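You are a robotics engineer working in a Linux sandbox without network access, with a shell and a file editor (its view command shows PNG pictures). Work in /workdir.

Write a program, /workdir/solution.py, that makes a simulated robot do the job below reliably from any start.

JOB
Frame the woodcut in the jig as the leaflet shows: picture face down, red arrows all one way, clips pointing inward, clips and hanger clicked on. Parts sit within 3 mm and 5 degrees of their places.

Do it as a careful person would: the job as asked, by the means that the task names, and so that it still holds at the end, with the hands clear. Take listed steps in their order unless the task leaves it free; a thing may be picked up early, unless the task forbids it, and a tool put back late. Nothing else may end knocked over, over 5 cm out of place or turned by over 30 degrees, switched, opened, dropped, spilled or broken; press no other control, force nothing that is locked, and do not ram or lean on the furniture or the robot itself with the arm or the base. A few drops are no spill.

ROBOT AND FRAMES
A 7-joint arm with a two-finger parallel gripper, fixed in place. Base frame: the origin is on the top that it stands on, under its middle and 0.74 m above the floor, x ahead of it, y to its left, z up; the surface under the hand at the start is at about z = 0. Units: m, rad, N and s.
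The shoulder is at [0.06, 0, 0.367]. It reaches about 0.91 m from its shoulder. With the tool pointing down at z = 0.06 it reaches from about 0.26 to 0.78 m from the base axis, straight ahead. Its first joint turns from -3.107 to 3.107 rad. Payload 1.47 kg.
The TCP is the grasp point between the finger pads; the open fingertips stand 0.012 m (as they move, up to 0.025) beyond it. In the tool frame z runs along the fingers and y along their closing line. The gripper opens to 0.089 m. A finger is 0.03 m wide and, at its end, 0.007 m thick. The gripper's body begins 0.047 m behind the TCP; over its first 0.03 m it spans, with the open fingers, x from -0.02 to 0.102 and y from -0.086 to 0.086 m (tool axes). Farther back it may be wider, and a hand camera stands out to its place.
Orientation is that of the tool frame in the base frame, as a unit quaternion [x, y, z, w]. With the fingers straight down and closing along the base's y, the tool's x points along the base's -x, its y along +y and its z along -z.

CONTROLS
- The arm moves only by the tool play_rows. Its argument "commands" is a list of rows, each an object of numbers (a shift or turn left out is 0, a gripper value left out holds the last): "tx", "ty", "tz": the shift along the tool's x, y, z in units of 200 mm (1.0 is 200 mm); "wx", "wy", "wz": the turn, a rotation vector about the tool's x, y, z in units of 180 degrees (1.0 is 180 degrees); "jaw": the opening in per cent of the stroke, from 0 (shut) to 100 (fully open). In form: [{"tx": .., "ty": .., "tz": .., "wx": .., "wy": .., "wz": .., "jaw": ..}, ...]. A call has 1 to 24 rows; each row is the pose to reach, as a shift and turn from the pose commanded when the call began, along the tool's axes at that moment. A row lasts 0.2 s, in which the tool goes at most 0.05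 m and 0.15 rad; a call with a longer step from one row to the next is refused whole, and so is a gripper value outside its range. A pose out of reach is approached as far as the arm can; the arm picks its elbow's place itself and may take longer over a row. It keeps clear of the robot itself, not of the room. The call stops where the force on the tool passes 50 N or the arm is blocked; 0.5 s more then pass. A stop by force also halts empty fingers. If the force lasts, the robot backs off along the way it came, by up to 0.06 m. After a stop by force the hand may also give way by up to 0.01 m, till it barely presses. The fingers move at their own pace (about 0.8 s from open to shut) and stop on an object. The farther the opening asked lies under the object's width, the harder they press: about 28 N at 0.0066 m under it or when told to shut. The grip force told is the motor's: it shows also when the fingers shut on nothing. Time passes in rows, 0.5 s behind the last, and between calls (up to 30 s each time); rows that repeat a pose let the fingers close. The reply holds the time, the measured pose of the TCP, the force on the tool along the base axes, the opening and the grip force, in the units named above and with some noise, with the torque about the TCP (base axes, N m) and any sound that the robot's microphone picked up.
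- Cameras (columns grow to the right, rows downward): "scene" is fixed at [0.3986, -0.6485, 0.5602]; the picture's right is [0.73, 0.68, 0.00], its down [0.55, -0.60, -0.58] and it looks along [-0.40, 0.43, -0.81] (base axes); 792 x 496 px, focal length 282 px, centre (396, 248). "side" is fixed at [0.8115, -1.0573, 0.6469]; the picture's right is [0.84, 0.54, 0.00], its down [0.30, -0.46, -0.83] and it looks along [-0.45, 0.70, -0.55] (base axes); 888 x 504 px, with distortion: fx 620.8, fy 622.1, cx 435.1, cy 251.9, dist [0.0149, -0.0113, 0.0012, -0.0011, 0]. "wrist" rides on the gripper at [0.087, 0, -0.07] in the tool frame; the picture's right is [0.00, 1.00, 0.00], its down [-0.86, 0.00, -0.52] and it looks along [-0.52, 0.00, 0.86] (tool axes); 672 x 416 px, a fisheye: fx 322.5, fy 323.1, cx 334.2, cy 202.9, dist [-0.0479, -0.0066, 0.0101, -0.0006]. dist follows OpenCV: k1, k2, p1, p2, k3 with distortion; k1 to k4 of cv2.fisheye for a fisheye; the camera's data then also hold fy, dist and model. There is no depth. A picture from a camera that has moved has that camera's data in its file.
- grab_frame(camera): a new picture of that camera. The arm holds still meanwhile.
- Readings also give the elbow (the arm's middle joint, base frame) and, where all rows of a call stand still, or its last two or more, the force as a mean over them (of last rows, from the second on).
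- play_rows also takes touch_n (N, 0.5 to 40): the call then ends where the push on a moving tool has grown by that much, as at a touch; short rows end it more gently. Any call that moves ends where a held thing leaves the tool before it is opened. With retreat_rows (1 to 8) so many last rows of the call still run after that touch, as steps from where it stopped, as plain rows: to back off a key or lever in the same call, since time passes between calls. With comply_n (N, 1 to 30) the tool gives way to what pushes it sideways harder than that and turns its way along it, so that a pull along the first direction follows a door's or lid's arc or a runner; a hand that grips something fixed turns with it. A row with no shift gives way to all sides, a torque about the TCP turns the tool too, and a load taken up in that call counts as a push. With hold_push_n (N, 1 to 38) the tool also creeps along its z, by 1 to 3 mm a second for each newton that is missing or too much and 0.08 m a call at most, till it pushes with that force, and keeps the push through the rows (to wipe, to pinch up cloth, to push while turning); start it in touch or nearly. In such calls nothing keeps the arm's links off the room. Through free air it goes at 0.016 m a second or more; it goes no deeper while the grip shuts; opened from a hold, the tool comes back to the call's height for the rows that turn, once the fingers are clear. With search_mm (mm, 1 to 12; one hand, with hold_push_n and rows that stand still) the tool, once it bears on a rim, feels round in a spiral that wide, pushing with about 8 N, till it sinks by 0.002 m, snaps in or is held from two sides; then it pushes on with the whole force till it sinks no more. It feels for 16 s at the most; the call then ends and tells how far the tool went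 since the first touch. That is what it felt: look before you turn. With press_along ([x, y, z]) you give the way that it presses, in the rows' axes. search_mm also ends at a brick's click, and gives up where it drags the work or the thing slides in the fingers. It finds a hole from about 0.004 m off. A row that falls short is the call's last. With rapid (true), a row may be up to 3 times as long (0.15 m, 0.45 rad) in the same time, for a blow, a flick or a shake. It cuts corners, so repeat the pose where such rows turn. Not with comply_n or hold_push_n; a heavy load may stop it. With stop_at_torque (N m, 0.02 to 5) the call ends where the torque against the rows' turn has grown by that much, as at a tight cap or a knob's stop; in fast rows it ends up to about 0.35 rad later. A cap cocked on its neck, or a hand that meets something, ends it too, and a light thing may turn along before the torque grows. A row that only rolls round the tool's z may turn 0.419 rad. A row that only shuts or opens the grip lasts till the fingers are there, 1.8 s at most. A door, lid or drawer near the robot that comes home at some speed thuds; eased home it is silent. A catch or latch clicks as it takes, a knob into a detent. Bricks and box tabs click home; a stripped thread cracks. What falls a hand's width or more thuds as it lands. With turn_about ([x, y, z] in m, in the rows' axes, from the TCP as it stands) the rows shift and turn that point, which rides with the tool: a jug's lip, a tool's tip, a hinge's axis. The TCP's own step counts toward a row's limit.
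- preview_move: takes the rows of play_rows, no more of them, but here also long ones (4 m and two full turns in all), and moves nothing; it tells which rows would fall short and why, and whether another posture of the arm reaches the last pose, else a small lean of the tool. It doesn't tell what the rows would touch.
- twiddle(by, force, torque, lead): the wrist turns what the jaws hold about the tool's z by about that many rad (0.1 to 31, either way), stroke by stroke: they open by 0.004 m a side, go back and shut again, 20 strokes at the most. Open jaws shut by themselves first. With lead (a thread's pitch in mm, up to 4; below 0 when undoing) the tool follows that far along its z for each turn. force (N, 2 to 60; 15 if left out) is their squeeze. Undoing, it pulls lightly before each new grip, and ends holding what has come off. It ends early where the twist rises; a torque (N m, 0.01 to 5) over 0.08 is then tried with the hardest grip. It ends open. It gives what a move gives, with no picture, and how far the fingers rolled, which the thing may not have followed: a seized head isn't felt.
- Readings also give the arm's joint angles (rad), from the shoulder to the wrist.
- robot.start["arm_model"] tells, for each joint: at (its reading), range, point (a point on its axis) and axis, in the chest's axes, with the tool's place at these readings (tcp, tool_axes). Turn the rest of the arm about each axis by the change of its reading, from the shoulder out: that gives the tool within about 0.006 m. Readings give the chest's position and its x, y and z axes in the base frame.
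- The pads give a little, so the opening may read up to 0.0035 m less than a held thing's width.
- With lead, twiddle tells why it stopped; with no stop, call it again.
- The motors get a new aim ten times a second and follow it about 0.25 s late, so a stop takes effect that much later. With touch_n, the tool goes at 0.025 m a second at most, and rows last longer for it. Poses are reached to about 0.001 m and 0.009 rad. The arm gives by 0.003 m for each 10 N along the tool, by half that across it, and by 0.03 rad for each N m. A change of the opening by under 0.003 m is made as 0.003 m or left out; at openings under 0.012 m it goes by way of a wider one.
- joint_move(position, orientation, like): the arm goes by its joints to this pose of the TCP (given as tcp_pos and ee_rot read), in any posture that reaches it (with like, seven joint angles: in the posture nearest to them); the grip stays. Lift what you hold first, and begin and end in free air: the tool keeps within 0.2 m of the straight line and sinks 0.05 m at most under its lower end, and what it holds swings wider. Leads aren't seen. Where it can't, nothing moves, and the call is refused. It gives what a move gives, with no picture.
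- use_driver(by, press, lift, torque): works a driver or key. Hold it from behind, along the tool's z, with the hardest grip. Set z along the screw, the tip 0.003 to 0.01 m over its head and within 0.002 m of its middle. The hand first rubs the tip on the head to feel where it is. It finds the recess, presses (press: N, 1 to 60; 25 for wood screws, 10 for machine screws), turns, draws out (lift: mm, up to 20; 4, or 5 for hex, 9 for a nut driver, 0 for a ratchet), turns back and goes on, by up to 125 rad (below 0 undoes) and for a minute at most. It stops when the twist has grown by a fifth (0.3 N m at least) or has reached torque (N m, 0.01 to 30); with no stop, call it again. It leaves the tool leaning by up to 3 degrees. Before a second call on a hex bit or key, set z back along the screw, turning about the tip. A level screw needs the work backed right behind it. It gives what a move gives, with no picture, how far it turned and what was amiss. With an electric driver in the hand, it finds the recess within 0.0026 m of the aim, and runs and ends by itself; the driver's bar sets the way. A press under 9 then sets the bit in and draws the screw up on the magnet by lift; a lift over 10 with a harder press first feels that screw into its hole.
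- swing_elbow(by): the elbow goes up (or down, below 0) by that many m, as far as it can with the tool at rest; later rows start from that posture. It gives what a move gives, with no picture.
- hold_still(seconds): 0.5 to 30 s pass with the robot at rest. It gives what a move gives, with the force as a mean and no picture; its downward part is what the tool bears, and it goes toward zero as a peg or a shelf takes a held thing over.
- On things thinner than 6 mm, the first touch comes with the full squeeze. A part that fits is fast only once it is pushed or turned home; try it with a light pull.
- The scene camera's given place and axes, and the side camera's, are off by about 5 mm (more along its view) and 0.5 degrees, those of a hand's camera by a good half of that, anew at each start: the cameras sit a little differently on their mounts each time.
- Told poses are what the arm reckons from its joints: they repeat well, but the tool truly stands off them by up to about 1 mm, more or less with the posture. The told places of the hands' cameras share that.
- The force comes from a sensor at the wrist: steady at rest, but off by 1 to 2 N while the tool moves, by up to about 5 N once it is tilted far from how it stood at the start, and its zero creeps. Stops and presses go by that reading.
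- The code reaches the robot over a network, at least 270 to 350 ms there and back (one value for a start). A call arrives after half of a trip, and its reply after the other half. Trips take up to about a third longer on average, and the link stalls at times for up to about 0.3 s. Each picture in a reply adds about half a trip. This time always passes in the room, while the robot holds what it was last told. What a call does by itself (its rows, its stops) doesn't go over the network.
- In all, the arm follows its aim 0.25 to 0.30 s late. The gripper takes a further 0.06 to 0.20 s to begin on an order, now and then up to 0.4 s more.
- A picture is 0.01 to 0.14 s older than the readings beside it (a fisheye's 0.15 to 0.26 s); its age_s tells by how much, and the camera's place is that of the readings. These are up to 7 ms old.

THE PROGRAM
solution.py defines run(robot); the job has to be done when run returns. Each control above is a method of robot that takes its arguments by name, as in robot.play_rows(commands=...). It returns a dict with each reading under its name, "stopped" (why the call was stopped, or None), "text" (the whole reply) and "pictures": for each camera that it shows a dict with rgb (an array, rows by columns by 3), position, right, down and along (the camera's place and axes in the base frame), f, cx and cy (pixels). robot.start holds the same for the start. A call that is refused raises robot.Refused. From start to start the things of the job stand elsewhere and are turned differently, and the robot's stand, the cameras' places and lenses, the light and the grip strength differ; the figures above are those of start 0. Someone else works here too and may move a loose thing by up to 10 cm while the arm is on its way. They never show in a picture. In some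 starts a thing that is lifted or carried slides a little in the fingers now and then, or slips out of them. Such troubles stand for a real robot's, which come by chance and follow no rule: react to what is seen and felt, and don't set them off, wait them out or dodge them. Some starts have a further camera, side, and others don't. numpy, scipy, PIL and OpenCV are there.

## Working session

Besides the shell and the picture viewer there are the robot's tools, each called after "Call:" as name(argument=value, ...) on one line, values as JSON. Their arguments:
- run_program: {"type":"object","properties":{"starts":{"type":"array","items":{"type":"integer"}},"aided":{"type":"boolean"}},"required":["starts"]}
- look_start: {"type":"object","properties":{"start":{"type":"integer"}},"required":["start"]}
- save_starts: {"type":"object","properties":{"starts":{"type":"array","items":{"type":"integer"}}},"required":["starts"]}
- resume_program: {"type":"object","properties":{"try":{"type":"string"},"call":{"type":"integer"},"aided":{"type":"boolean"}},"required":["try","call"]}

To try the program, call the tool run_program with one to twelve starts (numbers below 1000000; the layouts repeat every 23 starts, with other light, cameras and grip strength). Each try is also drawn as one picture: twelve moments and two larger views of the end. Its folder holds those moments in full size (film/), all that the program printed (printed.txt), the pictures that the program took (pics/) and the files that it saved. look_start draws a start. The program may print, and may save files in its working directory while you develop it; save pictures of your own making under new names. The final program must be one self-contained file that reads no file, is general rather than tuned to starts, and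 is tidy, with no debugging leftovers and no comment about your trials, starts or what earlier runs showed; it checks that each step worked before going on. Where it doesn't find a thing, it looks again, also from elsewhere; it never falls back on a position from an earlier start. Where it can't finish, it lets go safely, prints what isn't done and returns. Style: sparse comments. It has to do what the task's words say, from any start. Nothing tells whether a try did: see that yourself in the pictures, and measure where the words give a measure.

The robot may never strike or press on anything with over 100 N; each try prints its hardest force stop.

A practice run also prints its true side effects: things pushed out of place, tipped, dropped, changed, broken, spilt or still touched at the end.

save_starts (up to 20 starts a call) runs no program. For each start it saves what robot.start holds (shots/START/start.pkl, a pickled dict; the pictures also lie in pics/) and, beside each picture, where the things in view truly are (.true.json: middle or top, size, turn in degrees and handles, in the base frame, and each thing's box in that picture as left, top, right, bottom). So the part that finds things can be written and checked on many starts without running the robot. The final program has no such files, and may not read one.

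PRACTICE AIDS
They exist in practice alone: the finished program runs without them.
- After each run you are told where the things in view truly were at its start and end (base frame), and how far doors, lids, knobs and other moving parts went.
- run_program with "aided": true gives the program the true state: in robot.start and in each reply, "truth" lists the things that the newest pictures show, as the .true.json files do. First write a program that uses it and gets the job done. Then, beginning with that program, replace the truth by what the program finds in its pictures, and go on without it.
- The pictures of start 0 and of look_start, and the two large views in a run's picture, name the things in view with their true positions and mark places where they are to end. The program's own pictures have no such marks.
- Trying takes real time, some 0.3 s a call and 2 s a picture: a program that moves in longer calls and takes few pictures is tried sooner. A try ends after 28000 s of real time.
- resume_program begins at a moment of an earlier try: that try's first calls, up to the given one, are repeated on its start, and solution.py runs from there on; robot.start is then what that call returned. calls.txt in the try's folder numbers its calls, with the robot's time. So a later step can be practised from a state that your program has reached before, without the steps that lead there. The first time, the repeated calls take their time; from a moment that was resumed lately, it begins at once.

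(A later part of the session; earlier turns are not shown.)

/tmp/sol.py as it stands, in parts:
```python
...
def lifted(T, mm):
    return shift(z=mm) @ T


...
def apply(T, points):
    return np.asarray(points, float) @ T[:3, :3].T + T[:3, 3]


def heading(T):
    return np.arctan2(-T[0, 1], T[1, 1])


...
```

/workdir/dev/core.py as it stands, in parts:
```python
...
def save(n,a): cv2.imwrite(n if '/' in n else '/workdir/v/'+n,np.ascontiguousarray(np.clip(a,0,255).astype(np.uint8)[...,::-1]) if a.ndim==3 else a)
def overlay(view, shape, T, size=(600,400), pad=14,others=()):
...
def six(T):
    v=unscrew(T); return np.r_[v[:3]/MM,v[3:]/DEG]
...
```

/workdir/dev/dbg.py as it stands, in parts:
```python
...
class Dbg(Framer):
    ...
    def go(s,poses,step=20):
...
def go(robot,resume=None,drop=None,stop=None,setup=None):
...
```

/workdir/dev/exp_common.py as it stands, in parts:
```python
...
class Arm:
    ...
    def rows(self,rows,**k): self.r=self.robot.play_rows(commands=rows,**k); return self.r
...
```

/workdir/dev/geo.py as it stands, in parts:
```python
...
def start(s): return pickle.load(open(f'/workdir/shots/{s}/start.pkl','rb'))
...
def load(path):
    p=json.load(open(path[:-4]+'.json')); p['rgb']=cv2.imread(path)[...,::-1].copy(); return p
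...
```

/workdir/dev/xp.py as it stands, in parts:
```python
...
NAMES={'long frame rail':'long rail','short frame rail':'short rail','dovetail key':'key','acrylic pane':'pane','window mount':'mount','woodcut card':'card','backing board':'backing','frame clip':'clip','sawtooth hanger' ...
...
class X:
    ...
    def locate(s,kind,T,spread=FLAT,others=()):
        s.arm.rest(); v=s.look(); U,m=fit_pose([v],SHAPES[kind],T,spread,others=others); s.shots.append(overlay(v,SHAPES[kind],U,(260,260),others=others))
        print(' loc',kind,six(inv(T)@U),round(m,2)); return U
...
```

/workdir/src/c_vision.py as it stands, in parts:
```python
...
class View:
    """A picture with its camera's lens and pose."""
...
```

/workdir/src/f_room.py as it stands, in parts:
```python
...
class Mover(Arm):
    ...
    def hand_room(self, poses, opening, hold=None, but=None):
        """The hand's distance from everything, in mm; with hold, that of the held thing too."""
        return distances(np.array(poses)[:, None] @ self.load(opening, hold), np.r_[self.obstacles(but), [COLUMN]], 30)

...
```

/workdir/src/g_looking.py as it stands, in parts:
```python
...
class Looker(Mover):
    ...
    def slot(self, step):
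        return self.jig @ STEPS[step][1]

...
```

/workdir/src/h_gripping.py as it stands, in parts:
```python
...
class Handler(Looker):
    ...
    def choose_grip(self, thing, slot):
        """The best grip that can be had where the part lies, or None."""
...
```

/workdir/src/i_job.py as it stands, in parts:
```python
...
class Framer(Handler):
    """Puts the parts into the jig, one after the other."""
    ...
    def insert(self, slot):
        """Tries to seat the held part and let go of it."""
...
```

Call:
resume_program(try="023_start3", call=738, aided=true)

```text
start 3: the program ran to its end; ended at 2128 s after 283 calls; force stops 0; side effects: none; picture: runs/027_start3/film.png
truly, at the start (base frame, m): long frame rail middle [0.516, -0.481, 0.015], turned 35.0 degrees; long frame rail middle [0.513, -0.643, 0.015], turned 16.0 degrees; short frame rail middle [0.388, -0.271, 0.015], turned 177.0 degrees; short frame rail middle [0.351, -0.122, 0.015], turned 126.0 degrees; dovetail key middle [0.229, -0.337, 0.009], turned 35.0 degrees; dovetail key middle [0.209, -0.562, 0.009], turned -50.0 degrees; dovetail key middle [0.491, -0.23, 0.009], turned 168.0 degrees; dovetail key middle [0.491, -0.27, 0.009], turned 65.0 degrees; acrylic pane middle [0.346, -0.74, 0.014], turned 105.0 degrees; window mount middle [0.259, -0.763, 0.013], turned 105.0 degrees; woodcut card middle [0.172, -0.786, 0.013], turned 105.0 degrees; backing board middle [0.196, -0.206, 0.017], turned 80.0 degrees; frame clip middle [0.527, -0.053, 0.006], turned 69.0 degrees; frame clip middle [0.593, -0.177, 0.006], turned 54.0 degrees; frame clip middle [0.442, -0.379, 0.006], turned -19.0 degrees; frame clip middle [0.321, -0.328, 0.006], turned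 -12.0 degrees
truly, at the end (base frame, m): long frame rail middle [0.338, -0.481, 0.024], turned 90.0 degrees; long frame rail middle [0.262, -0.481, 0.024], turned -90.0 degrees; short frame rail middle [0.301, -0.397, 0.024], turned 180.0 degrees; short frame rail middle [0.3, -0.563, 0.024], turned 0.0 degrees; dovetail key middle [0.261, -0.397, 0.028], turned -134.0 degrees; dovetail key middle [0.262, -0.564, 0.028], turned 135.0 degrees; dovetail key middle [0.339, -0.397, 0.028], turned -48.0 degrees; dovetail key middle [0.339, -0.564, 0.028], turned -135.0 degrees; acrylic pane middle [0.3, -0.48, 0.02], turned 90.0 degrees; window mount middle [0.3, -0.48, 0.023], turned 90.0 degrees; woodcut card middle [0.301, -0.479, 0.025], turned -90.0 degrees; backing board middle [0.196, -0.206, 0.017], turned 80.0 degrees; frame clip middle [0.527, -0.053, 0.006], turned 69.0 degrees; frame clip middle [0.593, -0.177, 0.006], turned 54.0 degrees; frame clip middle [0.442, -0.379, 0.006], turned -19.0 degrees; frame clip middle [0.321, -0.328, 0.006], turned -12.0 degrees
end (11, 1) 1021 2127.8 296
```

```bash
cd /workdir; python dev/sm.py 027 1500; grep -E "DRAG|took" runs/027*/log.txt | cut -c1-150
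```

```text
== 027_start3
738 S9 mount: e0.39@34,-89,1t17 h-8.5 DRAG T(mount could not be gripped where it lay) |757 e0.41@21,-95,-3t13 h-9.8 DRAG T(mount could not be gripped where it lay) |776 e0.47@-18,-105,-4t11 h-8.6 DRAG T(mount could not be gripped where it lay) |795 e0.44@-7,-107,-4t9 DRAG T(mount could not be gripped where it lay) |814 e0.34@-8,-109,-9t0 DRAG T(mount could not be gripped where it lay) |833 e0.35@-40,-131,-9t0 SLIP |859 e0.3@-1,0,13t0
881 S10 card: drop0.55 |895 e0.36@-106,100,2t22 h-17.6 DRAG T(card could not be gripped where it lay) |913 e0.44@-118,95,0t19 DRAG T(card could not be gripped where it lay) |931 e0.48@-121,96,-2t14 h-11.7 DRAG T(card could not be gripped where it lay) |953 e0.48@-114,110,-3t4 aside |975 |992
1021 S11 backing: stopped for practice@1021,2128s
[754 1525s]   DRAG shove mount [33.0, -41.5]
[773 1570s]   DRAG shove mount [30.5, -43.3]
[792 1616s]   DRAG shove mount [10.4, 14.7]
[811 1658s]   DRAG shove mount [43.6, -30.1]
[830 1700s]   DRAG shove mount [30.3, -43.5]
[851 1751s]   took mount tilt 0 w 58 58.1 fits True short -0.6 part tilt 0
[891 1833s]   took card tilt 15 w 58 58.1 fits False short 0.3 part tilt 0
[910 1880s]   DRAG shove card [5.6, -17.1]
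[928 1928s]   DRAG shove card [-11.3, -14.0]
[950 1973s]   DRAG shove card [-13.7, 11.7]
[969 2020s]   took card tilt 0 w 58 58.4 fits False short -1.6 part tilt 4
[985 2052s]   took card tilt 35 w 58 58.1 fits True short 0.0 part tilt 0
[1003 2092s]   took card tilt 0 w 58 58.1 fits True short -0.3 part tilt 0
```

```bash
cd /workdir; cat > solution.py <<'EOF'
import sys; sys.path.insert(0,'/workdir/dev')
import dbg
def run(robot): dbg.go(robot)
EOF
```

```text
(no output)
```

Call:
run_program(starts=[51,53,64,55,58,47], aided=true)

```text
start 51: the program ran to its end; ended at 1263 s after 629 calls; force stops 0; side effects: none; picture: runs/028_start51/film.png
truly, at the start (base frame, m): long frame rail middle [0.623, 0.008, 0.015], turned 8.0 degrees; long frame rail middle [0.822, -0.188, 0.015], turned 174.0 degrees; short frame rail middle [0.545, 0.183, 0.015], turned -143.0 degrees; short frame rail middle [0.442, -0.022, 0.015], turned -136.0 degrees; dovetail key middle [0.646, -0.162, 0.009], turned -176.0 degrees; dovetail key middle [0.416, 0.078, 0.009], turned 175.0 degrees; dovetail key middle [0.369, 0.128, 0.009], turned 47.0 degrees; dovetail key middle [0.178, 0.162, 0.009], turned -153.0 degrees; acrylic pane middle [0.731, -0.293, 0.014], turned 138.0 degrees; window mount middle [0.671, -0.36, 0.013], turned 138.0 degrees; woodcut card middle [0.611, -0.427, 0.013], turned 138.0 degrees; backing board middle [0.254, -0.028, 0.017], turned 162.0 degrees; frame clip middle [0.473, 0.115, 0.006], turned 137.0 degrees; frame clip middle [0.424, -0.261, 0.006], turned 138.0 degrees; frame clip middle [0.541, 0.068, 0.006], turned 30.0 degrees; frame clip middle [0.216, 0.202, 0.006], turned -11.0 degrees
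truly, at the end (base frame, m): long frame rail middle [0.543, -0.136, 0.024], turned 135.0 degrees; long frame rail middle [0.489, -0.19, 0.024], turned -45.0 degrees; short frame rail middle [0.457, -0.104, 0.024], turned -135.0 degrees; short frame rail middle [0.575, -0.222, 0.024], turned 45.0 degrees; dovetail key middle [0.43, -0.131, 0.028], turned 90.0 degrees; dovetail key middle [0.484, -0.076, 0.028], turned 1.0 degrees; dovetail key middle [0.548, -0.249, 0.028], turned -179.0 degrees; dovetail key middle [0.603, -0.195, 0.028], turned 90.0 degrees; acrylic pane middle [0.516, -0.163, 0.02], turned -45.0 degrees; window mount middle [0.515, -0.163, 0.023], turned -45.0 degrees; woodcut card middle [0.516, -0.163, 0.025], turned -45.0 degrees; backing board middle [0.515, -0.163, 0.031], turned 135.0 degrees; frame clip middle [0.54, -0.139, 0.037], turned 135.0 degrees; frame clip middle [0.46, -0.107, 0.037], turned -135.0 degrees; frame clip middle [0.572, -0.219, 0.037], turned 45.0 degrees; frame clip middle [0.492, -0.187, 0.037], turned -44.0 degrees
end (16, 1) 629 1261.9 657

start 53: the program ran to its end; ended at 1251 s after 671 calls; force stops 0; side effects: none; picture: runs/028_start53/film.png
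truly, at the start (base frame, m): long frame rail middle [0.482, -0.262, 0.015], turned -115.0 degrees; long frame rail middle [0.486, -0.604, 0.015], turned 21.0 degrees; short frame rail middle [0.391, -0.359, 0.015], turned 97.0 degrees; short frame rail middle [0.294, -0.219, 0.015], turned 123.0 degrees; dovetail key middle [0.227, -0.035, 0.009], turned -90.0 degrees; dovetail key middle [0.203, -0.64, 0.009], turned -135.0 degrees; dovetail key middle [0.337, -0.469, 0.009], turned -15.0 degrees; dovetail key middle [0.293, -0.37, 0.009], turned -138.0 degrees; acrylic pane middle [0.242, -0.778, 0.014], turned 82.0 degrees; window mount middle [0.153, -0.765, 0.013], turned 82.0 degrees; woodcut card middle [0.064, -0.752, 0.013], turned 82.0 degrees; backing board middle [0.084, -0.238, 0.017], turned 116.0 degrees; frame clip middle [0.206, -0.174, 0.006], turned -26.0 degrees; frame clip middle [0.39, -0.502, 0.006], turned -82.0 degrees; frame clip middle [0.099, -0.367, 0.006], turned -47.0 degrees; frame clip middle [0.28, -0.078, 0.006], turned 123.0 degrees
truly, at the end (base frame, m): long frame rail middle [0.238, -0.481, 0.024], turned 90.0 degrees; long frame rail middle [0.162, -0.48, 0.024], turned -90.0 degrees; short frame rail middle [0.2, -0.398, 0.024], turned 180.0 degrees; short frame rail middle [0.2, -0.563, 0.024], turned 0.0 degrees; dovetail key middle [0.239, -0.564, 0.028], turned 44.0 degrees; dovetail key middle [0.161, -0.564, 0.028], turned 134.0 degrees; dovetail key middle [0.239, -0.397, 0.028], turned -42.0 degrees; dovetail key middle [0.161, -0.397, 0.028], turned -135.0 degrees; acrylic pane middle [0.2, -0.48, 0.02], turned 90.0 degrees; window mount middle [0.2, -0.48, 0.023], turned 90.0 degrees; woodcut card middle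 [0.201, -0.481, 0.025], turned -90.0 degrees; backing board middle [0.2, -0.481, 0.031], turned 90.0 degrees; frame clip middle [0.2, -0.559, 0.037], turned 0.0 degrees; frame clip middle [0.2, -0.402, 0.037], turned -180.0 degrees; frame clip middle [0.166, -0.48, 0.037], turned -90.0 degrees; frame clip middle [0.234, -0.481, 0.037], turned 90.0 degrees
end (16, 1) 671 1250.0 693

start 64: the program ran to its end; ended at 1316 s after 670 calls; force stops 0; side effects: none; picture: runs/028_start64/film.png
truly, at the start (base frame, m): long frame rail middle [0.37, -0.467, 0.015], turned -122.0 degrees; long frame rail middle [0.379, -0.684, 0.015], turned 76.0 degrees; short frame rail middle [0.285, -0.18, 0.015], turned 78.0 degrees; short frame rail middle [0.431, -0.091, 0.015], turned 12.0 degrees; dovetail key middle [0.456, -0.286, 0.009], turned -15.0 degrees; dovetail key middle [0.124, -0.295, 0.009], turned -91.0 degrees; dovetail key middle [0.361, -0.246, 0.009], turned -127.0 degrees; dovetail key middle [0.524, -0.155, 0.009], turned -8.0 degrees; acrylic pane middle [0.245, -0.675, 0.014], turned 90.0 degrees; window mount middle [0.155, -0.675, 0.013], turned 90.0 degrees; woodcut card middle [0.065, -0.675, 0.013], turned 90.0 degrees; backing board middle [0.103, -0.192, 0.017], turned 65.0 degrees; frame clip middle [0.096, -0.546, 0.006], turned -103.0 degrees; frame clip middle [0.412, -0.274, 0.006], turned 82.0 degrees; frame clip middle [0.187, -0.221, 0.006], turned 178.0 degrees; frame clip middle [0.395, -0.32, 0.006], turned -144.0 degrees
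truly, at the end (base frame, m): long frame rail middle [0.238, -0.43, 0.024], turned 90.0 degrees; long frame rail middle [0.162, -0.43, 0.024], turned -90.0 degrees; short frame rail middle [0.2, -0.513, 0.024], turned 0.0 degrees; short frame rail middle [0.201, -0.347, 0.024], turned 180.0 degrees; dovetail key middle [0.239, -0.514, 0.028], turned -137.0 degrees; dovetail key middle [0.239, -0.346, 0.028], turned -48.0 degrees; dovetail key middle [0.161, -0.514, 0.028], turned -44.0 degrees; dovetail key middle [0.161, -0.347, 0.028], turned 44.0 degrees; acrylic pane middle [0.2, -0.43, 0.02], turned -90.0 degrees; window mount middle [0.199, -0.429, 0.023], turned -90.0 degrees; woodcut card middle [0.199, -0.429, 0.025], turned -90.0 degrees; backing board middle [0.199, -0.429, 0.031], turned 90.0 degrees; frame clip middle [0.2, -0.509, 0.037], turned 0.0 degrees; frame clip middle [0.234, -0.43, 0.037], turned 90.0 degrees; frame clip middle [0.166, -0.43, 0.037], turned -90.0 degrees; frame clip middle [0.2, -0.351, 0.037], turned 178.0 degrees
end (16, 1) 670 1315.1 703

start 55: the program ran to its end; ended at 1495 s after 788 calls; force stops 0; side effects: none; picture: runs/028_start55/film.png
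truly, at the start (base frame, m): long frame rail middle [0.46, -0.254, 0.015], turned 110.0 degrees; long frame rail middle [0.455, -0.68, 0.015], turned 112.0 degrees; short frame rail middle [0.457, -0.459, 0.015], turned 119.0 degrees; short frame rail middle [0.267, 0.085, 0.015], turned 56.0 degrees; dovetail key middle [0.139, -0.296, 0.009], turned 125.0 degrees; dovetail key middle [0.099, -0.192, 0.009], turned 94.0 degrees; dovetail key middle [0.477, -0.045, 0.009], turned -46.0 degrees; dovetail key middle [0.345, -0.175, 0.009], turned -37.0 degrees; acrylic pane middle [0.292, -0.636, 0.014], turned 90.0 degrees; window mount middle [0.202, -0.636, 0.013], turned 90.0 degrees; woodcut card middle [0.112, -0.636, 0.013], turned 90.0 degrees; backing board middle [0.182, -0.068, 0.017], turned 86.0 degrees; frame clip middle [0.206, -0.193, 0.006], turned 100.0 degrees; frame clip middle [0.407, -0.121, 0.006], turned 156.0 degrees; frame clip middle [0.295, -0.057, 0.006], turned -69.0 degrees; frame clip middle [0.546, -0.13, 0.006], turned -7.0 degrees
truly, at the end (base frame, m): long frame rail middle [0.288, -0.38, 0.024], turned 90.0 degrees; long frame rail middle [0.212, -0.38, 0.024], turned -90.0 degrees; short frame rail middle [0.251, -0.297, 0.024], turned -180.0 degrees; short frame rail middle [0.25, -0.463, 0.024], turned 0.0 degrees; dovetail key middle [0.212, -0.297, 0.028], turned -136.0 degrees; dovetail key middle [0.289, -0.464, 0.028], turned -136.0 degrees; dovetail key middle [0.289, -0.296, 0.028], turned 135.0 degrees; dovetail key middle [0.211, -0.464, 0.028], turned -44.0 degrees; acrylic pane middle [0.25, -0.38, 0.02], turned -90.0 degrees; window mount middle [0.251, -0.381, 0.023], turned -90.0 degrees; woodcut card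 middle [0.251, -0.381, 0.025], turned -90.0 degrees; backing board middle [0.25, -0.381, 0.031], turned 90.0 degrees; frame clip middle [0.284, -0.38, 0.037], turned 89.0 degrees; frame clip middle [0.251, -0.301, 0.037], turned 180.0 degrees; frame clip middle [0.25, -0.459, 0.037], turned 0.0 degrees; frame clip middle [0.216, -0.38, 0.037], turned -90.0 degrees
end (16, 1) 788 1494.0 807

start 58: the program ran to its end; ended at 1253 s after 629 calls; force stops 0; side effects: none; picture: runs/028_start58/film.png
truly, at the start (base frame, m): long frame rail middle [0.492, -0.419, 0.015], turned -22.0 degrees; long frame rail middle [0.492, -0.65, 0.015], turned -97.0 degrees; short frame rail middle [0.459, -0.181, 0.015], turned -23.0 degrees; short frame rail middle [0.558, -0.04, 0.015], turned -86.0 degrees; dovetail key middle [0.511, -0.09, 0.009], turned 147.0 degrees; dovetail key middle [0.377, -0.193, 0.009], turned -147.0 degrees; dovetail key middle [0.39, -0.317, 0.009], turned -42.0 degrees; dovetail key middle [0.483, 0.038, 0.009], turned -171.0 degrees; acrylic pane middle [0.344, -0.618, 0.014], turned 92.0 degrees; window mount middle [0.254, -0.621, 0.013], turned 92.0 degrees; woodcut card middle [0.164, -0.625, 0.013], turned 92.0 degrees; backing board middle [0.175, -0.088, 0.017], turned 79.0 degrees; frame clip middle [0.415, -0.519, 0.006], turned 56.0 degrees; frame clip middle [0.385, -0.055, 0.006], turned 168.0 degrees; frame clip middle [0.399, -0.246, 0.006], turned -167.0 degrees; frame clip middle [0.247, -0.159, 0.006], turned -100.0 degrees
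truly, at the end (base frame, m): long frame rail middle [0.338, -0.38, 0.024], turned 90.0 degrees; long frame rail middle [0.262, -0.38, 0.024], turned -90.0 degrees; short frame rail middle [0.301, -0.297, 0.024], turned 180.0 degrees; short frame rail middle [0.3, -0.463, 0.024], turned 0.0 degrees; dovetail key middle [0.261, -0.463, 0.028], turned -46.0 degrees; dovetail key middle [0.338, -0.464, 0.028], turned -135.0 degrees; dovetail key middle [0.262, -0.296, 0.028], turned -136.0 degrees; dovetail key middle [0.339, -0.296, 0.028], turned -47.0 degrees; acrylic pane middle [0.299, -0.38, 0.02], turned -90.0 degrees; window mount middle [0.3, -0.38, 0.023], turned -90.0 degrees; woodcut card middle [0.3, -0.38, 0.025], turned -90.0 degrees; backing board middle [0.3, -0.381, 0.031], turned 90.0 degrees; frame clip middle [0.334, -0.38, 0.037], turned 90.0 degrees; frame clip middle [0.3, -0.459, 0.037], turned 0.0 degrees; frame clip middle [0.266, -0.38, 0.037], turned -91.0 degrees; frame clip middle [0.301, -0.301, 0.037], turned 180.0 degrees
end (16, 2) 629 1252.5 690

start 47: the program ran to its end; ended at 1767 s after 888 calls; force stops 0; side effects: none; picture: runs/028_start47/film.png
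truly, at the start (base frame, m): long frame rail middle [0.691, 0.074, 0.015], turned 161.0 degrees; long frame rail middle [0.829, -0.018, 0.015], turned 66.0 degrees; short frame rail middle [0.34, 0.266, 0.015], turned -91.0 degrees; short frame rail middle [0.435, 0.337, 0.015], turned 134.0 degrees; dovetail key middle [0.61, 0.019, 0.009], turned 150.0 degrees; dovetail key middle [0.352, -0.123, 0.009], turned -105.0 degrees; dovetail key middle [0.428, 0.158, 0.009], turned 61.0 degrees; dovetail key middle [0.473, 0.065, 0.009], turned -139.0 degrees; acrylic pane middle [0.72, -0.24, 0.014], turned 134.0 degrees; window mount middle [0.656, -0.303, 0.013], turned 134.0 degrees; woodcut card middle [0.591, -0.366, 0.013], turned 134.0 degrees; backing board middle [0.338, 0.089, 0.017], turned 147.0 degrees; frame clip middle [0.524, 0.043, 0.006], turned 68.0 degrees; frame clip middle [0.496, 0.218, 0.006], turned -176.0 degrees; frame clip middle [0.368, -0.161, 0.006], turned -128.0 degrees; frame clip middle [0.585, 0.167, 0.006], turned 124.0 degrees
truly, at the end (base frame, m): long frame rail middle [0.543, -0.065, 0.024], turned 135.0 degrees; long frame rail middle [0.489, -0.119, 0.024], turned -45.0 degrees; short frame rail middle [0.575, -0.151, 0.024], turned 45.0 degrees; short frame rail middle [0.458, -0.033, 0.024], turned -135.0 degrees; dovetail key middle [0.603, -0.124, 0.028], turned 90.0 degrees; dovetail key middle [0.43, -0.06, 0.028], turned 86.0 degrees; dovetail key middle [0.484, -0.005, 0.028], turned 178.0 degrees; dovetail key middle [0.547, -0.179, 0.028], turned 178.0 degrees; acrylic pane middle [0.517, -0.092, 0.02], turned -45.0 degrees; window mount middle [0.517, -0.092, 0.023], turned -45.0 degrees; woodcut card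 middle [0.515, -0.093, 0.025], turned -45.0 degrees; backing board middle [0.517, -0.093, 0.031], turned 135.0 degrees; frame clip middle [0.46, -0.036, 0.037], turned -135.0 degrees; frame clip middle [0.492, -0.116, 0.037], turned -45.0 degrees; frame clip middle [0.54, -0.068, 0.037], turned 135.0 degrees; frame clip middle [0.572, -0.148, 0.037], turned 45.0 degrees
end (16, 4) 888 1765.9 905
```

```bash
cd /workdir; python dev/sm.py 028 700
```

```text
== 028_start47
89 S1 long rail: aside |104 SLIP |117 e0.44@10,-217,-9t0 T(grip on long rail failed) |139 e0.49@19,-292,-9t0 SLIP |162 e0.44@-50,-179,-9t0 SLIP |185 e0.56@-40,-146,2t90 aside |213 e0.45@54,-235,-9t0
383 S7 key: sight!none T(key is not seen as it was) |390 e0.52 e*0.34@-65,-115,-4t90 aside |420 e0.27 e*0.27@-19,-154,-9t0
497 S9 mount: h5.0 h7.2
535 S10 card: aside |550 |576 hold![-5.4,2.0,-3.0,-0.0]tilt180/12 SLIP |598 e0.08
631 S11 backing: slid[1.7,0.1,-4.0]
706 S14 clip: h6.2
731 S15 clip: h6.4
756 S16 hanger: T(grip on hanger failed) |776 e0.41 e*0.35@138,29,-4t179 T(grip on hanger failed) |807 e0.4 e*0.39@138,40,-4t179 aside |845 e0.3 e*0.29@175,-124,-9t0 inplacekeyFalse0.6[0.7,0.6,-4.8]true[0.5,0.5,0.7,-4.0]tilt0/0 PRINT A key could not be seen in its place at the end.@888,1766s DONE@888,1766s
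== 028_start51
141 S3 short rail: SLIP |155 e0.47@-55,-171,-9t0
329 S8 pane: h11.1
364 S9 mount: h6.2
481 S12 clip: h6.0
503 S13 clip: SLIP |516 e0.6 e*0.68@171,-60,-9t0
557 S14 clip: h6.9
601 S16 hanger: DONE@629,1262s
== 028_start53
66 S0 long rail: h2.8
149 S3 short rail: inplaceshortrailFalse0.14[-0.1,0.1,0.3]true[-0.8,0.4,0.3,0.1]tilt0/0 |171 e0.23@-86,1,0t0
324 S8 pane: h7.1
358 S9 mount: T(mount does not sit right) |381 e0.24@-2,0,18t3 DRAG |398 e0.22@-2,0,18t4 DRAG |415 e0.24@-2,0,18t3 T(grip on mount failed) |435 e0.33@1,1,12t0
568 S13 clip: h6.4
640 S16 hanger: h2.6 inplaceshortrailFalse0.1[-1.9,0.5,0.3]true[-0.8,0.4,0.3,0.1]tilt0/0 PRINT A short rail could not be seen in its place at the end.@671,1250s DONE@671,1250s
== 028_start55
79 S0 long rail: sight![-2.1,0.7,0.5,-0.3]tilt0/0 SLIP |92 e0.15@14,-122,-8t0
159 S2 short rail: sight![-2.1,1.5,0.5,0.1]tilt0/0 slid[1.1,6.1,0.8]
220 S4 key: sight![2.4,-0.8,0.5,0.3]tilt0/0 h12.5 inplacekeyTrue0.48[-1.5,-0.5,0.3]true[-2.6,-1.2,2.0,1.1]tilt0/0
251 S5 key: SLIP |264 e0.16![-1.0,0.6,0.5,-4.1]tilt0/0 e*0.23@201,-92,-8t0 h13.2
315 S6 key: h12.5
342 S7 key: sight![2.4,-1.2,0.5,-1.1]tilt0/0 aside |360 sight![2.6,0.4,0.5,3.8]tilt0/0
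395 S8 pane: hold![2.2,0.7,0.8,0.3]tilt8/8 h12.1 h10.9 h11.1 slid[0.8,2.3,2.1] h12.6
475 S10 card: sight![2.2,-0.8,-0.3,0.2]tilt0/0 sight![2.7,-0.9,-0.3,-0.0]tilt0/0 |498 SLIP |515 e0.66@8,-133,-8t0
550 S11 backing: sight![-3.5,0.4,0.0,0.1]tilt0/0 sight![-3.8,0.4,0.0,0.1]tilt0/0 aside |586
618 S12 clip: h7.1
643 S13 clip: sight![-2.4,-0.8,0.5,-0.5]tilt0/0
665 S14 clip: SLIP |680 e0.32![2.6,-0.5,0.1,-0.0]tilt38/37 e*0.35@131,-5,-5t39![2.2,-0.4,-0.3,0.6]tilt38/39 aside |712 h5.5
734 S15 clip: hold![-2.4,0.9,0.9,-0.0]tilt1/0
759 S16 hanger: h8.8 inplaceshortrailFalse0.08[1.3,-0.3,-0.3]true[-0.2,-2.1,1.5,0.1]tilt0/0 PRINT A short rail could not be seen in its place at the end.@788,1494s inplaceclipTrue0.64[1.0,0.7,1.4]true[2.8,0.5,1.5,0.1]tilt0/0 DONE@788,1494s
== 028_start58
69 S0 long rail: h2.6
474 S12 clip: h6.4
500 S13 clip: h6.0
526 S14 clip: h5.8
548 S15 clip: h6.0
572 S16 hanger: SLIP |587 e0.39 e*0.46@-53,104,-9t0 inplaceshortrailFalse0.07[1.1,1.1,0.0]true[-1.0,0.1,0.8,-0.2]tilt0/0 PRINT A short rail could not be seen in its place at the end.@629,1252s DONE@629,1252s
== 028_start64
95 S1 long rail: SLIP |108 e0.53@-253,-182,-9t0 aside |138 slid[0.1,3.7,0.1]
160 S2 short rail: SLIP |173 e0.43@200,-57,-9t0
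255 S5 key: SLIP |268 e0.47 e*0.36@62,-207,-9t0
348 S7 key: h13.1
566 S14 clip: h6.9
590 S15 clip: SLIP |605 e0.73 e*0.62@-152,20,-9t0
641 S16 hanger: h7.0 DONE@670,1315s
```

```bash
cd /workdir; grep -h "cal " runs/028*/log.txt runs/02[0-3]*/log.txt; for d in runs/028*; do echo $d; grep "inplace key" $d/log.txt | awk '{printf "%s/%s ", $9,$13}' | tr -d ']'; echo; done; sed -n '/^\[756/,/^\[812/p' runs/028_start47/log.txt | cut -c1-150; sed -n '/^\[358/,/^\[450/p' runs/028_start53/log.txt | cut -c1-150
```

```text
[18 29s] cal True [0.0, -0.7, -3.9, -0.0, 0.3, -0.0]
[17 28s] cal True [1.0, 0.5, -1.5, 0.0, -0.0, 0.0]
[17 26s] cal True [-0.2, 0.5, 6.5, -0.2, 0.1, -0.2]
[18 28s] cal True [-1.7, -1.8, -3.1, -0.3, 0.0, 0.1]
[17 27s] cal True [0.0, -2.6, 1.6, -0.2, -0.0, 0.2]
[17 27s] cal True [-0.5, 1.1, -3.4, -0.3, 0.0, 0.1]
[17 28s] cal True [-1.2, 4.2, -2.8, -0.3, 0.3, -0.1]
[17 26s] cal True [1.9, -2.8, -0.4, -0.2, 0.4, 0.3]
[17 26s] cal True [0.2, 0.1, 3.5, -0.1, 0.2, -0.0]
[17 27s] cal True [0.7, 1.2, -0.9, 0.0, -0.0, -0.2]
[17 26s] cal True [1.1, 2.1, -1.4, 0.2, -0.2, 0.0]
[17 27s] cal True [1.1, 1.2, -0.8, 0.0, -0.1, -0.1]
[17 27s] cal True [0.9, 2.2, -1.4, 0.2, -0.1, 0.1]
runs/028_start47
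0.3/0.0 0.3/0.0 -0.2/0.0 0.2/0.0 -4.8/-4.0 -0.8/-2.0 -2.9/-2.0 -0.3/0.0 
runs/028_start51
-0.4/-0.1 -0.5/-0.1 -0.5/-0.1 -0.6/-0.1 0.6/-0.1 1.8/0.9 1.2/0.9 0.2/-0.1 
runs/028_start53
-0.8/0.1 -0.3/0.1 0.2/0.1 1.0/0.1 0.7/0.1 4.2/3.1 -1.3/-0.9 0.3/-0.9 
runs/028_start55
0.3/1.1 -0.1/0.1 0.7/0.1 0.2/0.1 -4.1/-0.9 2.0/0.1 -0.8/-0.9 0.2/1.1 
runs/028_start58
-0.8/-0.2 0.1/-0.2 0.2/-0.2 0.3/-0.2 -0.8/-2.2 -1.6/-1.2 -2.2/-1.2 -1.0/-0.2 
runs/028_start64
0.3/0.1 -0.0/0.1 0.9/0.1 0.4/0.1 -1.8/-0.9 -1.4/-2.9 0.0/1.1 -2.0/-1.9 
[756 1478s] STEP 16 hanger 1
[762 1490s]   sight hanger [0.62] moved [-1.1, 1.7, 0.0, -2.4]  
[768 1503s]   sight hanger [0.52] moved [-0.2, 0.2, 0.0, 0.4]  
[775 1515s]   TROUBLE the grip on the hanger failed
[776 1516s]  again 16 hanger 2
[786 1537s]   EXAMINE hanger 0.41 [137.5, 28.8, -9.3] tilt 0 off 0  
[797 1564s]   EXAMINE* hanger 0.35 [137.7, 28.8, -3.5] tilt 179 off 0  
[806 1586s]   TROUBLE the grip on the hanger failed
[807 1587s]  again 16 hanger 3
[817 1608s]   EXAMINE hanger 0.4 [138.0, 40.2, -3.4] tilt 178 off 11  
[832 1640s]   EXAMINE* hanger 0.39 [138.1, 40.4, -3.6] tilt 179 off 0  
[840 1664s]   took hanger tilt 156 w 44 43.9 fits False short -0.1 part tilt 179
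[845 1676s]   set aside
[845 1676s]  again 16 hanger 4
[858 1701s]   EXAMINE hanger 0.3 [174.6, -124.0, -9.3] tilt 0 off 5  
[867 1725s]   EXAMINE* hanger 0.29 [174.7, -124.4, -9.3] tilt 0 off 0  
[873 1741s]   took hanger tilt 0 w 10.1 10.1 fits True short 0.3 part tilt 0
[876 1747s]   hold hanger [-1.1, 0.3, 0.9] o 10.1 
[876 1747s]   pins 0.51 [-0.3, -0.1]
[879 1753s]    height feel_in 1.5
[881 1757s]     heard snap
[888 1766s]   inplace long rail True 0.54 [0.8, -0.3, -0.1] true[0.8, 0.2, 0.2, 0.0] tilt0/0
[888 1766s]   inplace short rail True 0.37 [-0.2, -0.4, -0.0] true[-0.3, -0.6, 0.2, 0.0] tilt0/0
[888 1766s]   inplace short rail True 0.67 [-1.0, 0.2, 0.2] true[-0.4, 0.4, 0.2, 0.0] tilt0/0
[888 1766s]   inplace clip True 0.69 [0.6, -0.8, 1.0] true[1.2, -0.8, 0.2, 0.0] tilt0/0
[888 1766s]   inplace clip True 0.78 [0.4, 0.6, 0.1] true[0.4, 0.8, 0.2, 0.0] tilt0/0
[888 1766s]   inplace clip True 0.73 [0.6, 0.3, -0.1] true[-0.3, -0.4, 0.2, 0.0] tilt0/0
[888 1766s]   inplace clip True 0.86 [1.1, 0.1, 0.8] true[1.4, 0.4, 0.2, 0.0] tilt0/0
[888 1766s]   inplace key False 0.6 [0.7, 0.6, -4.8] true[0.5, 0.5, 0.7, -4.0] tilt0/0
[888 1766s] PRINT A key could not be seen in its place at the end.
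[888 1766s]   inplace key True 0.64 [0.1, -1.0, -0.8] true[1.1, -1.0, 0.7, -2.0] tilt0/0
[888 1766s]   inplace key True 0.51 [1.0, -0.0, -2.9] true[1.7, 0.4, 0.7, -2.0] tilt0/0
[888 1766s]   inplace long rail True 0.52 [-0.8, -0.4, 0.0] true[-0.8, -0.6, 0.2, 0.0] tilt0/0
[888 1766s]   inplace key True 0.49 [0.6, 0.1, -0.3] true[0.1, 0.2, 0.7, 0.0] tilt0/0
[888 1766s]   inplace hanger True 0.52 [-0.9, -0.1, 0.4] 
[888 1766s] DONE
[358 653s] STEP 9 mount 1
[362 658s]   sight mount [0.8, 0.22] moved [-1.4, -1.7, 0.0, -0.2]  true[0.2, 0.8, -0.3, 0.5] tilt0/0
[368 669s]   took mount tilt 0 w 58 58.0 fits True short -0.1 part tilt 0
[371 675s]   hold mount [-0.8, 0.2, 0.7] o 58.0 true[-1.0, 0.1, -0.0, 0.1] tilt7/6
[373 679s]    height insert_sheet 0.2
[379 690s]    height touch 2.3
[380 691s]   TROUBLE the mount does not sit right
[381 692s]  again 9 mount 2
[391 709s]   EXAMINE mount 0.24 [-2.5, 0.0, 17.7] tilt 3 off 2  true[0.2, -0.9, -0.2, 0.5] tilt4/3
[395 725s]    height touch -0.2
[396 726s]   DRAG drag mount [-0.6, 3.0]
[398 729s]  again 9 mount 3
[408 746s]   EXAMINE mount 0.22 [-2.1, 0.0, 17.6] tilt 4 off 3  true[0.5, 0.9, -0.0, 0.5] tilt4/4
[412 762s]    height touch -0.3
[413 763s]   DRAG drag mount [-0.8, 2.6]
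[415 765s]  again 9 mount 4
[426 786s]   EXAMINE mount 0.24 [-1.6, -0.3, 17.6] tilt 3 off 2  true[-0.0, -1.2, -1.0, 0.4] tilt4/3
[434 808s]   TROUBLE the grip on the mount failed
[435 810s]  again 9 mount 5
[445 829s]   EXAMINE mount 0.33 [0.9, 0.7, 12.5] tilt 0 off 3  true[0.5, 0.2, 0.1, -0.2] tilt0/0
[449 846s]    height touch -0.2
[456 858s]    height touch -0.1
[457 859s] STEP 10 card 1
[461 864s]   sight card [0.79, 0.52] moved [0.9, 2.2, 0.0, -0.0] UP true[-0.2, -1.0, -0.3, 0.5] tilt0/0
[465 870s]   sight card [0.75, 0.48] moved [0.5, -0.1, 0.0, -0.0] UP true[-0.7, -0.9, -0.3, 0.5] tilt0/0
[471 880s]   took card tilt 35 w 58 58.0 fits True short 0.3 part tilt 0
[475 888s]   carry FELL BACK
[480 900s]   turned
[480 900s]  again 10 card 2
[484 907s]   sight card [0.41, 0.96] moved [14.3, 0.5, 0.0, -179.3]  true[0.5, 0.4, -0.2, 0.3] tilt180/0
[488 914s]   sight card [0.38, 0.96] moved [0.4, 0.7, 0.0, 0.0]  true[0.0, -0.3, -0.2, 0.3] tilt180/0
[495 926s]   took card tilt 0 w 58 58.0 fits True short 0.4 part tilt 0
[499 935s]   hold card [-0.3, -0.2, 0.6] o 58.0 true[0.1, 0.6, -0.5, 0.0] tilt176/3
[501 939s]    height insert_sheet 0.6
[507 950s]    height touch -0.2
[512 959s]    height touch -0.3
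[513 960s] STEP 11 backing 1
[517 968s]   sight backing [0.84, 0.31] moved [-0.1, 0.7, 0.0, -0.1]  true[0.6, 0.8, 0.0, 0.3] tilt0/0
[523 978s]   took backing tilt 0 w 58 58.0 fits True short 0.2 part tilt 0
[529 998s]   hold backing [0.6, -0.6, 0.1] o 58.0 true[0.2, -0.1, -0.5, 0.2] tilt4/4
[531 1002s]    height insert_sheet 0.4
[540 1018s]    height touch 0.7
[545 1026s]    height touch 0.5
[546 1028s] STEP 12 clip 1
[550 1038s]   sight clip [0.83] moved [0.1, -0.0, 0.0, 0.7]  true[-0.1, -0.1, 0.5, 0.2] tilt0/0
[556 1048s]   took clip tilt 0 w 12.1 12.0 fits True short 0.1 part tilt 0
[560 1057s]   hold clip [-0.2, 0.2, -0.3] o 12.0 true[0.9, 0.1, -0.4, -0.1] tilt0/0
[560 1057s]   pins 0.33 [0.3, -0.0]
[563 1063s]    height feel_in 0.9
[565 1067s]     heard snap
[568 1071s] STEP 13 clip 1
[574 1082s]   sight clip [0.7] moved [-0.5, 0.2, 0.0, -0.4]  true[0.2, 0.2, 0.5, 0.3] tilt0/0
[580 1091s]   took clip tilt 0 w 12.1 12.0 fits True short 0.4 part tilt 0
[583 1096s]   hold clip [-0.7, 0.1, 0.1] o 12.0 true[-0.4, -0.5, 0.8, 1.0] tilt1/0
[583 1096s]   pins 0.51 [1.0, 0.1]
[586 1101s]    height feel_in 6.4
[587 1106s]     STOP play_rows stopped in row 3: it sank and bears again, or is held from two sides; the commanded pose i
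[589 1110s]     heard snap
[592 1114s] STEP 14 clip 1
[598 1122s]   sight clip [0.74] moved [-1.0, -0.0, 0.0, -0.5]  true[-0.8, 0.8, 0.5, 0.8] tilt0/0
[604 1132s]   took clip tilt 0 w 12.1 12.0 fits True short 0.6 part tilt 0
[608 1140s]   hold clip [-0.3, -0.1, -0.0] o 12.0 true[0.3, -0.9, 0.5, -0.9] tilt1/0
[608 1140s]   pins 0.37 [0.8, -0.8]
[611 1145s]    height feel_in 1.1
[613 1150s]     heard snap
[616 1154s] STEP 15 clip 1
[622 1163s]   sight clip [0.7] moved [-0.6, -0.2, 0.0, -1.5]  true[0.1, 0.6, 0.5, -0.2] tilt0/0
[628 1173s]   took clip tilt 0 w 12.1 12.0 fits True short 0.2 part tilt 0
[632 1184s]   hold clip [0.1, 0.3, 0.0] o 12.0 true[0.7, 0.6, 0.4, 0.2] tilt2/0
[632 1184s]   pins 0.42 [0.7, 1.1]
[635 1190s]    height feel_in 1.1
[637 1194s]     heard snap
[640 1198s] STEP 16 hanger 1
[646 1209s]   sight hanger [0.54] moved [0.5, 0.3, 0.0, 179.8]  
[650 1217s]   sight hanger [0.52] moved [1.0, 0.4, 0.0, 0.3]  
[656 1226s]   took hanger tilt 0 w 10.1 10.0 fits True short -0.1 part tilt 0
[659 1232s]   hold hanger [-0.5, -0.4, -0.3] o 10.0 
[659 1232s]   pins 0.3 [-0.9, -0.1]
[662 1238s]    height feel_in 2.6
[664 1242s]     heard snap
[671 1250s]   inplace long rail True 0.44 [0.4, 0.2, -0.1] true[-0.6, 0.9, 0.3, 0.1] tilt0/0
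[671 1250s]   inplace long rail True 0.33 [0.1, -0.8, 0.1] true[-0.4, -0.9, 0.3, 0.1] tilt0/0
[671 1250s]   inplace short rail True 0.36 [1.3, 0.7, 0.4] true[1.0, 0.6, 0.3, 0.1] tilt0/0
[671 1250s]   inplace clip True 0.67 [1.4, 0.2, -0.5] true[1.7, 0.6, 0.3, 0.1] tilt0/0
[671 1250s]   inplace clip True 0.82 [-0.1, 0.1, -0.5] true[-0.2, 0.4, 0.3, 0.1] tilt0/0
[671 1250s]   inplace clip True 0.76 [1.6, -0.6, 1.3] true[1.4, -1.0, 0.3, 0.1] tilt0/0
[671 1250s]   inplace clip True 0.73 [0.4, 0.8, 0.1] true[1.1, 0.8, 0.3, 0.1] tilt0/0
[671 1250s]   inplace key True 0.49 [-1.0, 0.5, 0.7] true[-1.2, 0.9, 0.8, 0.1] tilt0/0
[671 1250s]   inplace key True 0.66 [0.6, 0.3, 4.2] true[0.3, 0.5, 0.8, 3.1] tilt0/0
[671 1250s]   inplace key True 0.53 [1.5, 0.3, -1.3] true[0.8, 1.0, 0.8, -0.9] tilt0/0
[671 1250s]   inplace key True 0.61 [0.1, 0.5, 0.3] true[-0.3, 0.3, 0.8, -0.9] tilt0/0
[671 1250s]   inplace hanger True 0.54 [-0.6, 0.2, -0.2] 
[671 1250s]   inplace short rail False 0.1 [-1.9, 0.5, 0.3] true[-0.8, 0.4, 0.3, 0.1] tilt0/0
[671 1250s] PRINT A short rail could not be seen in its place at the end.
[671 1250s] DONE
```

```bash
cd /workdir/dev; grep -h "inplace key" ../runs/02[0-3]*/log.txt | awk '{printf "%s/%s ", $9,$13}' | tr -d ']'; echo; sed -n '768,777p;797,807p' ../runs/028_start47/calls.txt | tr '\n' ';'; cat > /tmp/q.py <<'EOF'
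import sys; sys.path.insert(0,'/workdir/dev')
from core import *
import geo
class R: pass
d=pickle.load(open('/workdir/runs/028_start47/ck756.pkl','rb')); a=Framer.__new__(Framer); a.__dict__.update(d); a.state=geo.start(1)
th=[t for t in a.things if t.kind=='hanger'][0]
s=pickle.load(open('/workdir/runs/028_start47/sight768.pkl','rb')); th.T=s['T']
g=a.choose_grip(th,a.slot(16)); print(six(inv(a.jig)@th.T),six(g.T),g.width,g.opening,g.fits, a.hand_room([lifted(th.T@g.T,2.5)],g.opening,but=th))
v=View.__new__(View); v.__dict__.update(s['view']); v.rgb=v.rgb.astype(np.float32)
save('a.png',np.hstack([v.rgb,overlay(v,th.shape,th.T,(416,416),30)]))
EOF
python /tmp/q.py
```

```text
-0.5/-0.0 -1.1/-1.0 0.2/-0.0 -0.3/-0.0 0.9/0.3 -0.5/0.3 -0.4/0.3 0.7/0.3 -0.1/0.3 0.7/0.3 -2.0/-1.7 1.4/1.3 0.2/-0.1 1.3/-0.1 0.1/-0.1 -2.0/-0.1 
768 1505.7 s joint_move;769 1506.9 s play_rows;770 1509.8 s play_rows;771 1511.5 s play_rows;772 1513.1 s play_rows;773 1514.8 s play_rows;774 1516.3 s play_rows;775 1517.7 s play_rows;776 1524.6 s joint_move;777 1525.9 s hold_still;797 1573.6 s joint_move;798 1575.3 s joint_move;799 1576.5 s joint_move;800 1577.7 s play_rows;801 1580.4 s play_rows;802 1582.1 s play_rows;803 1584.1 s play_rows;804 1585.8 s play_rows;805 1587.3 s play_rows;806 1588.7 s play_rows;807 1595.8 s joint_move;[137.53  28.71  -9.28   0.     0.    70.73] [  -0.    -19.23   28.74  119.27 -119.27   15.7 ] 44 54 False [5.43]
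```

View /workdir/v/a.png

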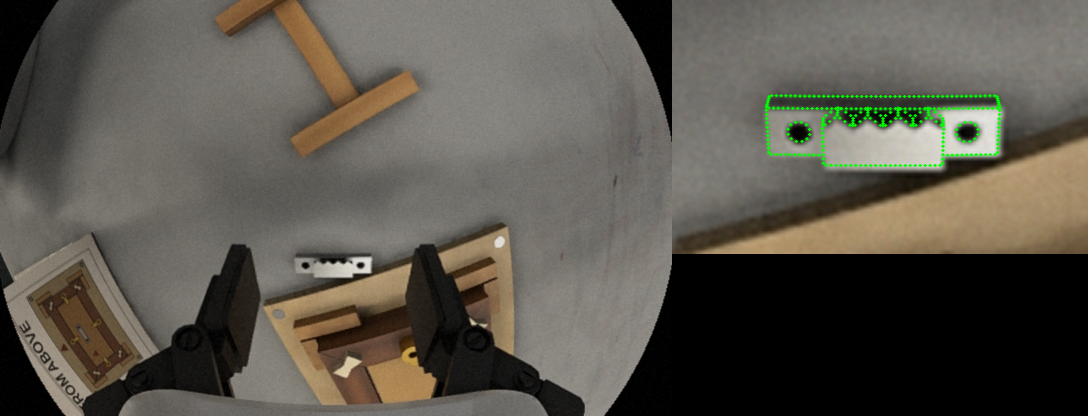

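```bash
cd /workdir/dev; cat > g1.py <<'EOF'
# split the sight errors into a part fixed in the base frame and one fixed in the hand
from core import *
from xp import NAMES
import sys,glob
for d in sorted(glob.glob('/workdir/runs/'+sys.argv[1]+'*')):
    A=[];b=[];rows=[]
    for f in sorted(glob.glob(d+'/sight*.pkl')):
        s=pickle.load(open(f,'rb'))
        if s['kind'] not in('key','clip','long rail','short rail'): continue
        v=View.__new__(View); v.__dict__.update(s['view']); v.rgb=v.rgb.astype(np.float32); sh=SHAPES[s['kind']]
        T,m=locate(v,sh,s['T'],10,15 if sh.small else 5)
        c=apply(T,sh.middle); L=[t['centre']-c for t in s['truth'] if NAMES.get(t['name'])==s['kind']]
        if not L or m<.3: continue
        e=min(L,key=norm)/MM
        if norm(e)>6: continue
        A.append(np.c_[np.eye(2),v.tcp[:2,:2]]); b.append(e[:2]); rows.append((s['kind'],round(heading(v.tcp)/DEG),e[:2].round(1)))
    A=np.vstack(A); b=np.concatenate(b); x=np.linalg.lstsq(A,b,rcond=None)[0]
    print(d[-11:],len(rows),'base',x[:2],'hand',x[2:],'rms',np.std(b-A@x).round(2))
EOF
python g1.py 028; python g1.py 020; python g1.py 022; ls ../runs/028_start55/pics | head -12; cat ../runs/028_start55/pics/004_wrist.json | head -c 900
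```

```text
028_start47 12 base [-0.77  0.03] hand [ 0.23 -0.03] rms 0.4
028_start51 14 base [0.33 0.06] hand [-0.1  -0.02] rms 0.34
028_start53 14 base [-0.52  0.3 ] hand [ 0.24 -0.25] rms 0.37
028_start55 16 base [ 0.34 -1.79] hand [-0.56  0.17] rms 0.64
028_start58 13 base [-0.62 -0.29] hand [-0.24 -0.07] rms 0.51
028_start64 13 base [ 0.36 -0.23] hand [-0.22 -0.02] rms 0.38
/020_start0 15 base [-0.21  0.06] hand [ 0.33 -0.14] rms 0.37
/020_start4 19 base [-0.22  0.38] hand [0.1 0. ] rms 0.34
022_start16 3 base [-0.27 -0.01] hand [ 0.51 -0.14] rms 0.11
/022_start3 4 base [ 0.21 -0.05] hand [-0.08 -0.18] rms 0.34
000_scene.json
000_scene.png
000_side.json
000_side.png
000_wrist.json
000_wrist.png
006_wrist.json
006_wrist.png
010_wrist.json
010_wrist.png
013_wrist.json
013_wrist.pngcat: ../runs/028_start55/pics/004_wrist.json: No such file or directory
```

```bash
cd /workdir; grep -E "STEP|hold|pins|height (feel|insert)|inplace" runs/028_start55/log.txt | sed -E 's/^\[[0-9]+ [0-9]+s\] +//; s/ tilt[0-9]+\/[0-9]+//; s/, /,/g; s/height //' | awk '/^STEP/{printf "\n%s %s: ",$2,$3; next} {printf "%s; ",$0}' | cut -c1-520
```

```text
0 long: hold long rail [0.6,1.1,-0.4] o 22.0 true[-1.4,0.5,0.8,0.3]; insert_rail -0.1; inplace long rail True 0.59 [0.3,-0.5,-0.2] true[-2.0,0.4,1.5,0.1]; 
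1 long: hold long rail [1.0,1.4,-0.3] o 22.0 true[1.4,-1.0,1.2,0.2]; insert_rail 0.4; inplace long rail True 0.54 [-0.1,-0.2,-0.1] true[2.2,-0.4,1.5,0.1]; inplace long rail True 0.55 [0.4,-0.3,-0.2] true[-2.0,0.4,1.5,0.1]; 
2 short: hold short rail [1.1,6.1,0.8] o 22.0 true[1.3,1.1,-0.1,0.3]; insert_rail 1.7; inplace long rail True 0.45 [0.1,-0.4,0.0] true[2.2,-0.4,1.5,0.1]; inplace short rail True 0.38 [0.2,0.4,-0.1] true[1.6,2.1,1.5,0.1]; inplace long rail True 0.5 [0.5,-0.4,-0.2] true[-2.0,0.4,1.5,0.1]; 
3 short: hold short rail [0.6,0.8,0.1] o 22.0 true[-0.5,-1.4,0.7,0.0]; insert_rail -0.2; inplace long rail True 0.47 [0.4,-0.4,0.0] true[2.2,-1.4,1.5,0.1]; inplace short rail True 0.61 [1.1,-0.3,0.1] true[0.8,-2.1,1.5,0.1]; inplace short rail True 0.43 [0.1,0.9,-0.1] true[1.6,2.1,1.5,0.1]; inplace long rail True 0.41 [-0.0,-0.5,-0.1] true[-2.0,0.4,1.5,0.1]; 
4 key: hold key [-1.1,0.5,0.4] o 9.6 true[0.0,-0.6,0.6,0.2]; feel_in 12.5; inplace key True 0.48 [-1.5,-0.5,0.3] true[-2.6,-1.2,2.0,1.1]; 
5 key: hold key [-0.3,0.3,-0.1] o 9.6 true[-0.5,1.2,0.5,0.0]; feel_in 13.2; inplace key True 0.48 [1.1,0.7,-0.1] true[-0.3,1.9,2.0,0.1]; 
6 key: hold key [1.1,0.5,-0.3] o 9.6 true[-0.2,1.9,1.0,0.1]; feel_in 12.5; inplace key True 0.52 [-1.0,-0.3,0.7] true[-2.1,1.6,2.0,0.1]; 
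7 key: hold key [-1.0,1.1,0.2] o 9.6 true[-1.3,-0.8,1.0,0.3]; feel_in 0.4; inplace key True 0.48 [0.4,-0.6,0.2] true[-0.9,-1.2,2.0,0.1]; 
8 pane: hold pane [-2.0,1.0,-0.3] o 58.0 true[2.2,0.7,0.8,0.3]; insert_sheet 12.1; hold pane [0.5,-0.5,0.1] o 58.0 true[1.2,0.4,1.0,0.3]; insert_sheet 10.9; hold pane [-0.0,-0.3,-0.2] o 58.0 true[1.6,0.6,0.3,0.3]; insert_sheet 11.1; hold pane [0.8,2.3,2.1] o 58.0 true[0.5,0.5,0.8,0.3]; insert_sheet 12.6; hold pane [0.8,-0.8,0.2] o 58.0 true[-0.9,0.7,0.9,0.2]; insert_sheet 0.1; 
9 mount: hold mount [0.4,0.8,-0.1] o 58.0 true[-0.2,0.1,0.6,-0.1]; insert_sheet -0.1; 
10 card: hold card [1.6,0.3,-0.2] o 58.0 true[-0.2,-0.4,0.4,-0.0]; insert_sheet -0.1; 
11 backing: hold backing [1.4,-0.1,0.2] o 58.0 true[-1.4,0.6,-0.0,0.2]; insert_sheet 0.4; 
12 clip: hold clip [-0.4,0.2,-0.3] o 12.0 true[0.0,1.7,0.9,0.0]; pins 0.02 [-2.7,2.1]; feel_in 7.1; 
13 clip: hold clip [0.1,0.2,-0.0] o 12.0 true[-1.1,-1.5,-0.3,0.2]; pins 0.54 [1.1,-0.5]; feel_in 2.3; 
14 clip: hold clip [-0.3,0.9,0.2] o 12.0 true[1.4,-0.2,1.5,0.2]; pins 0.33 [1.8,-1.4]; feel_in 5.5; 
15 clip: hold clip [0.3,0.9,0.2] o 12.0 true[-2.4,0.9,0.9,-0.0]; pins 0.48 [0.2,-0.7]; feel_in 1.9; 
16 hanger: hold hanger [0.4,0.8,0.9] o 10.0 ; pins 0.3 [-0.3,0.2]; feel_in 8.8; inplace long rail True 0.63 [1.4,-0.4,0.1] true[2.2,-0.4,1.5,0.1]; inplace short rail False 0.08 [1.3,-0.3,-0.3] true[-0.2,-2.1,1.5,0.1]; inplace short rail True 0.44 [-1.1,0.4,-0.7] true[-0.4,2.1,1.5,0.1]; inplace clip True 0.75 [0.5,0.6,0.3] true[1.1,2.0,1.5,-0.9]; inplace clip True 0.73 [0.6,-0.8,-0.7] true[0.4,-2.1,1.5,0.1]; inplace clip True 0.64 [1.0,0.7,1.4] true[2.8,0.5,1.5,0.1]; inplace key True 0.56 [-0.0,-0.0,-4.1] true[-1.9,
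```

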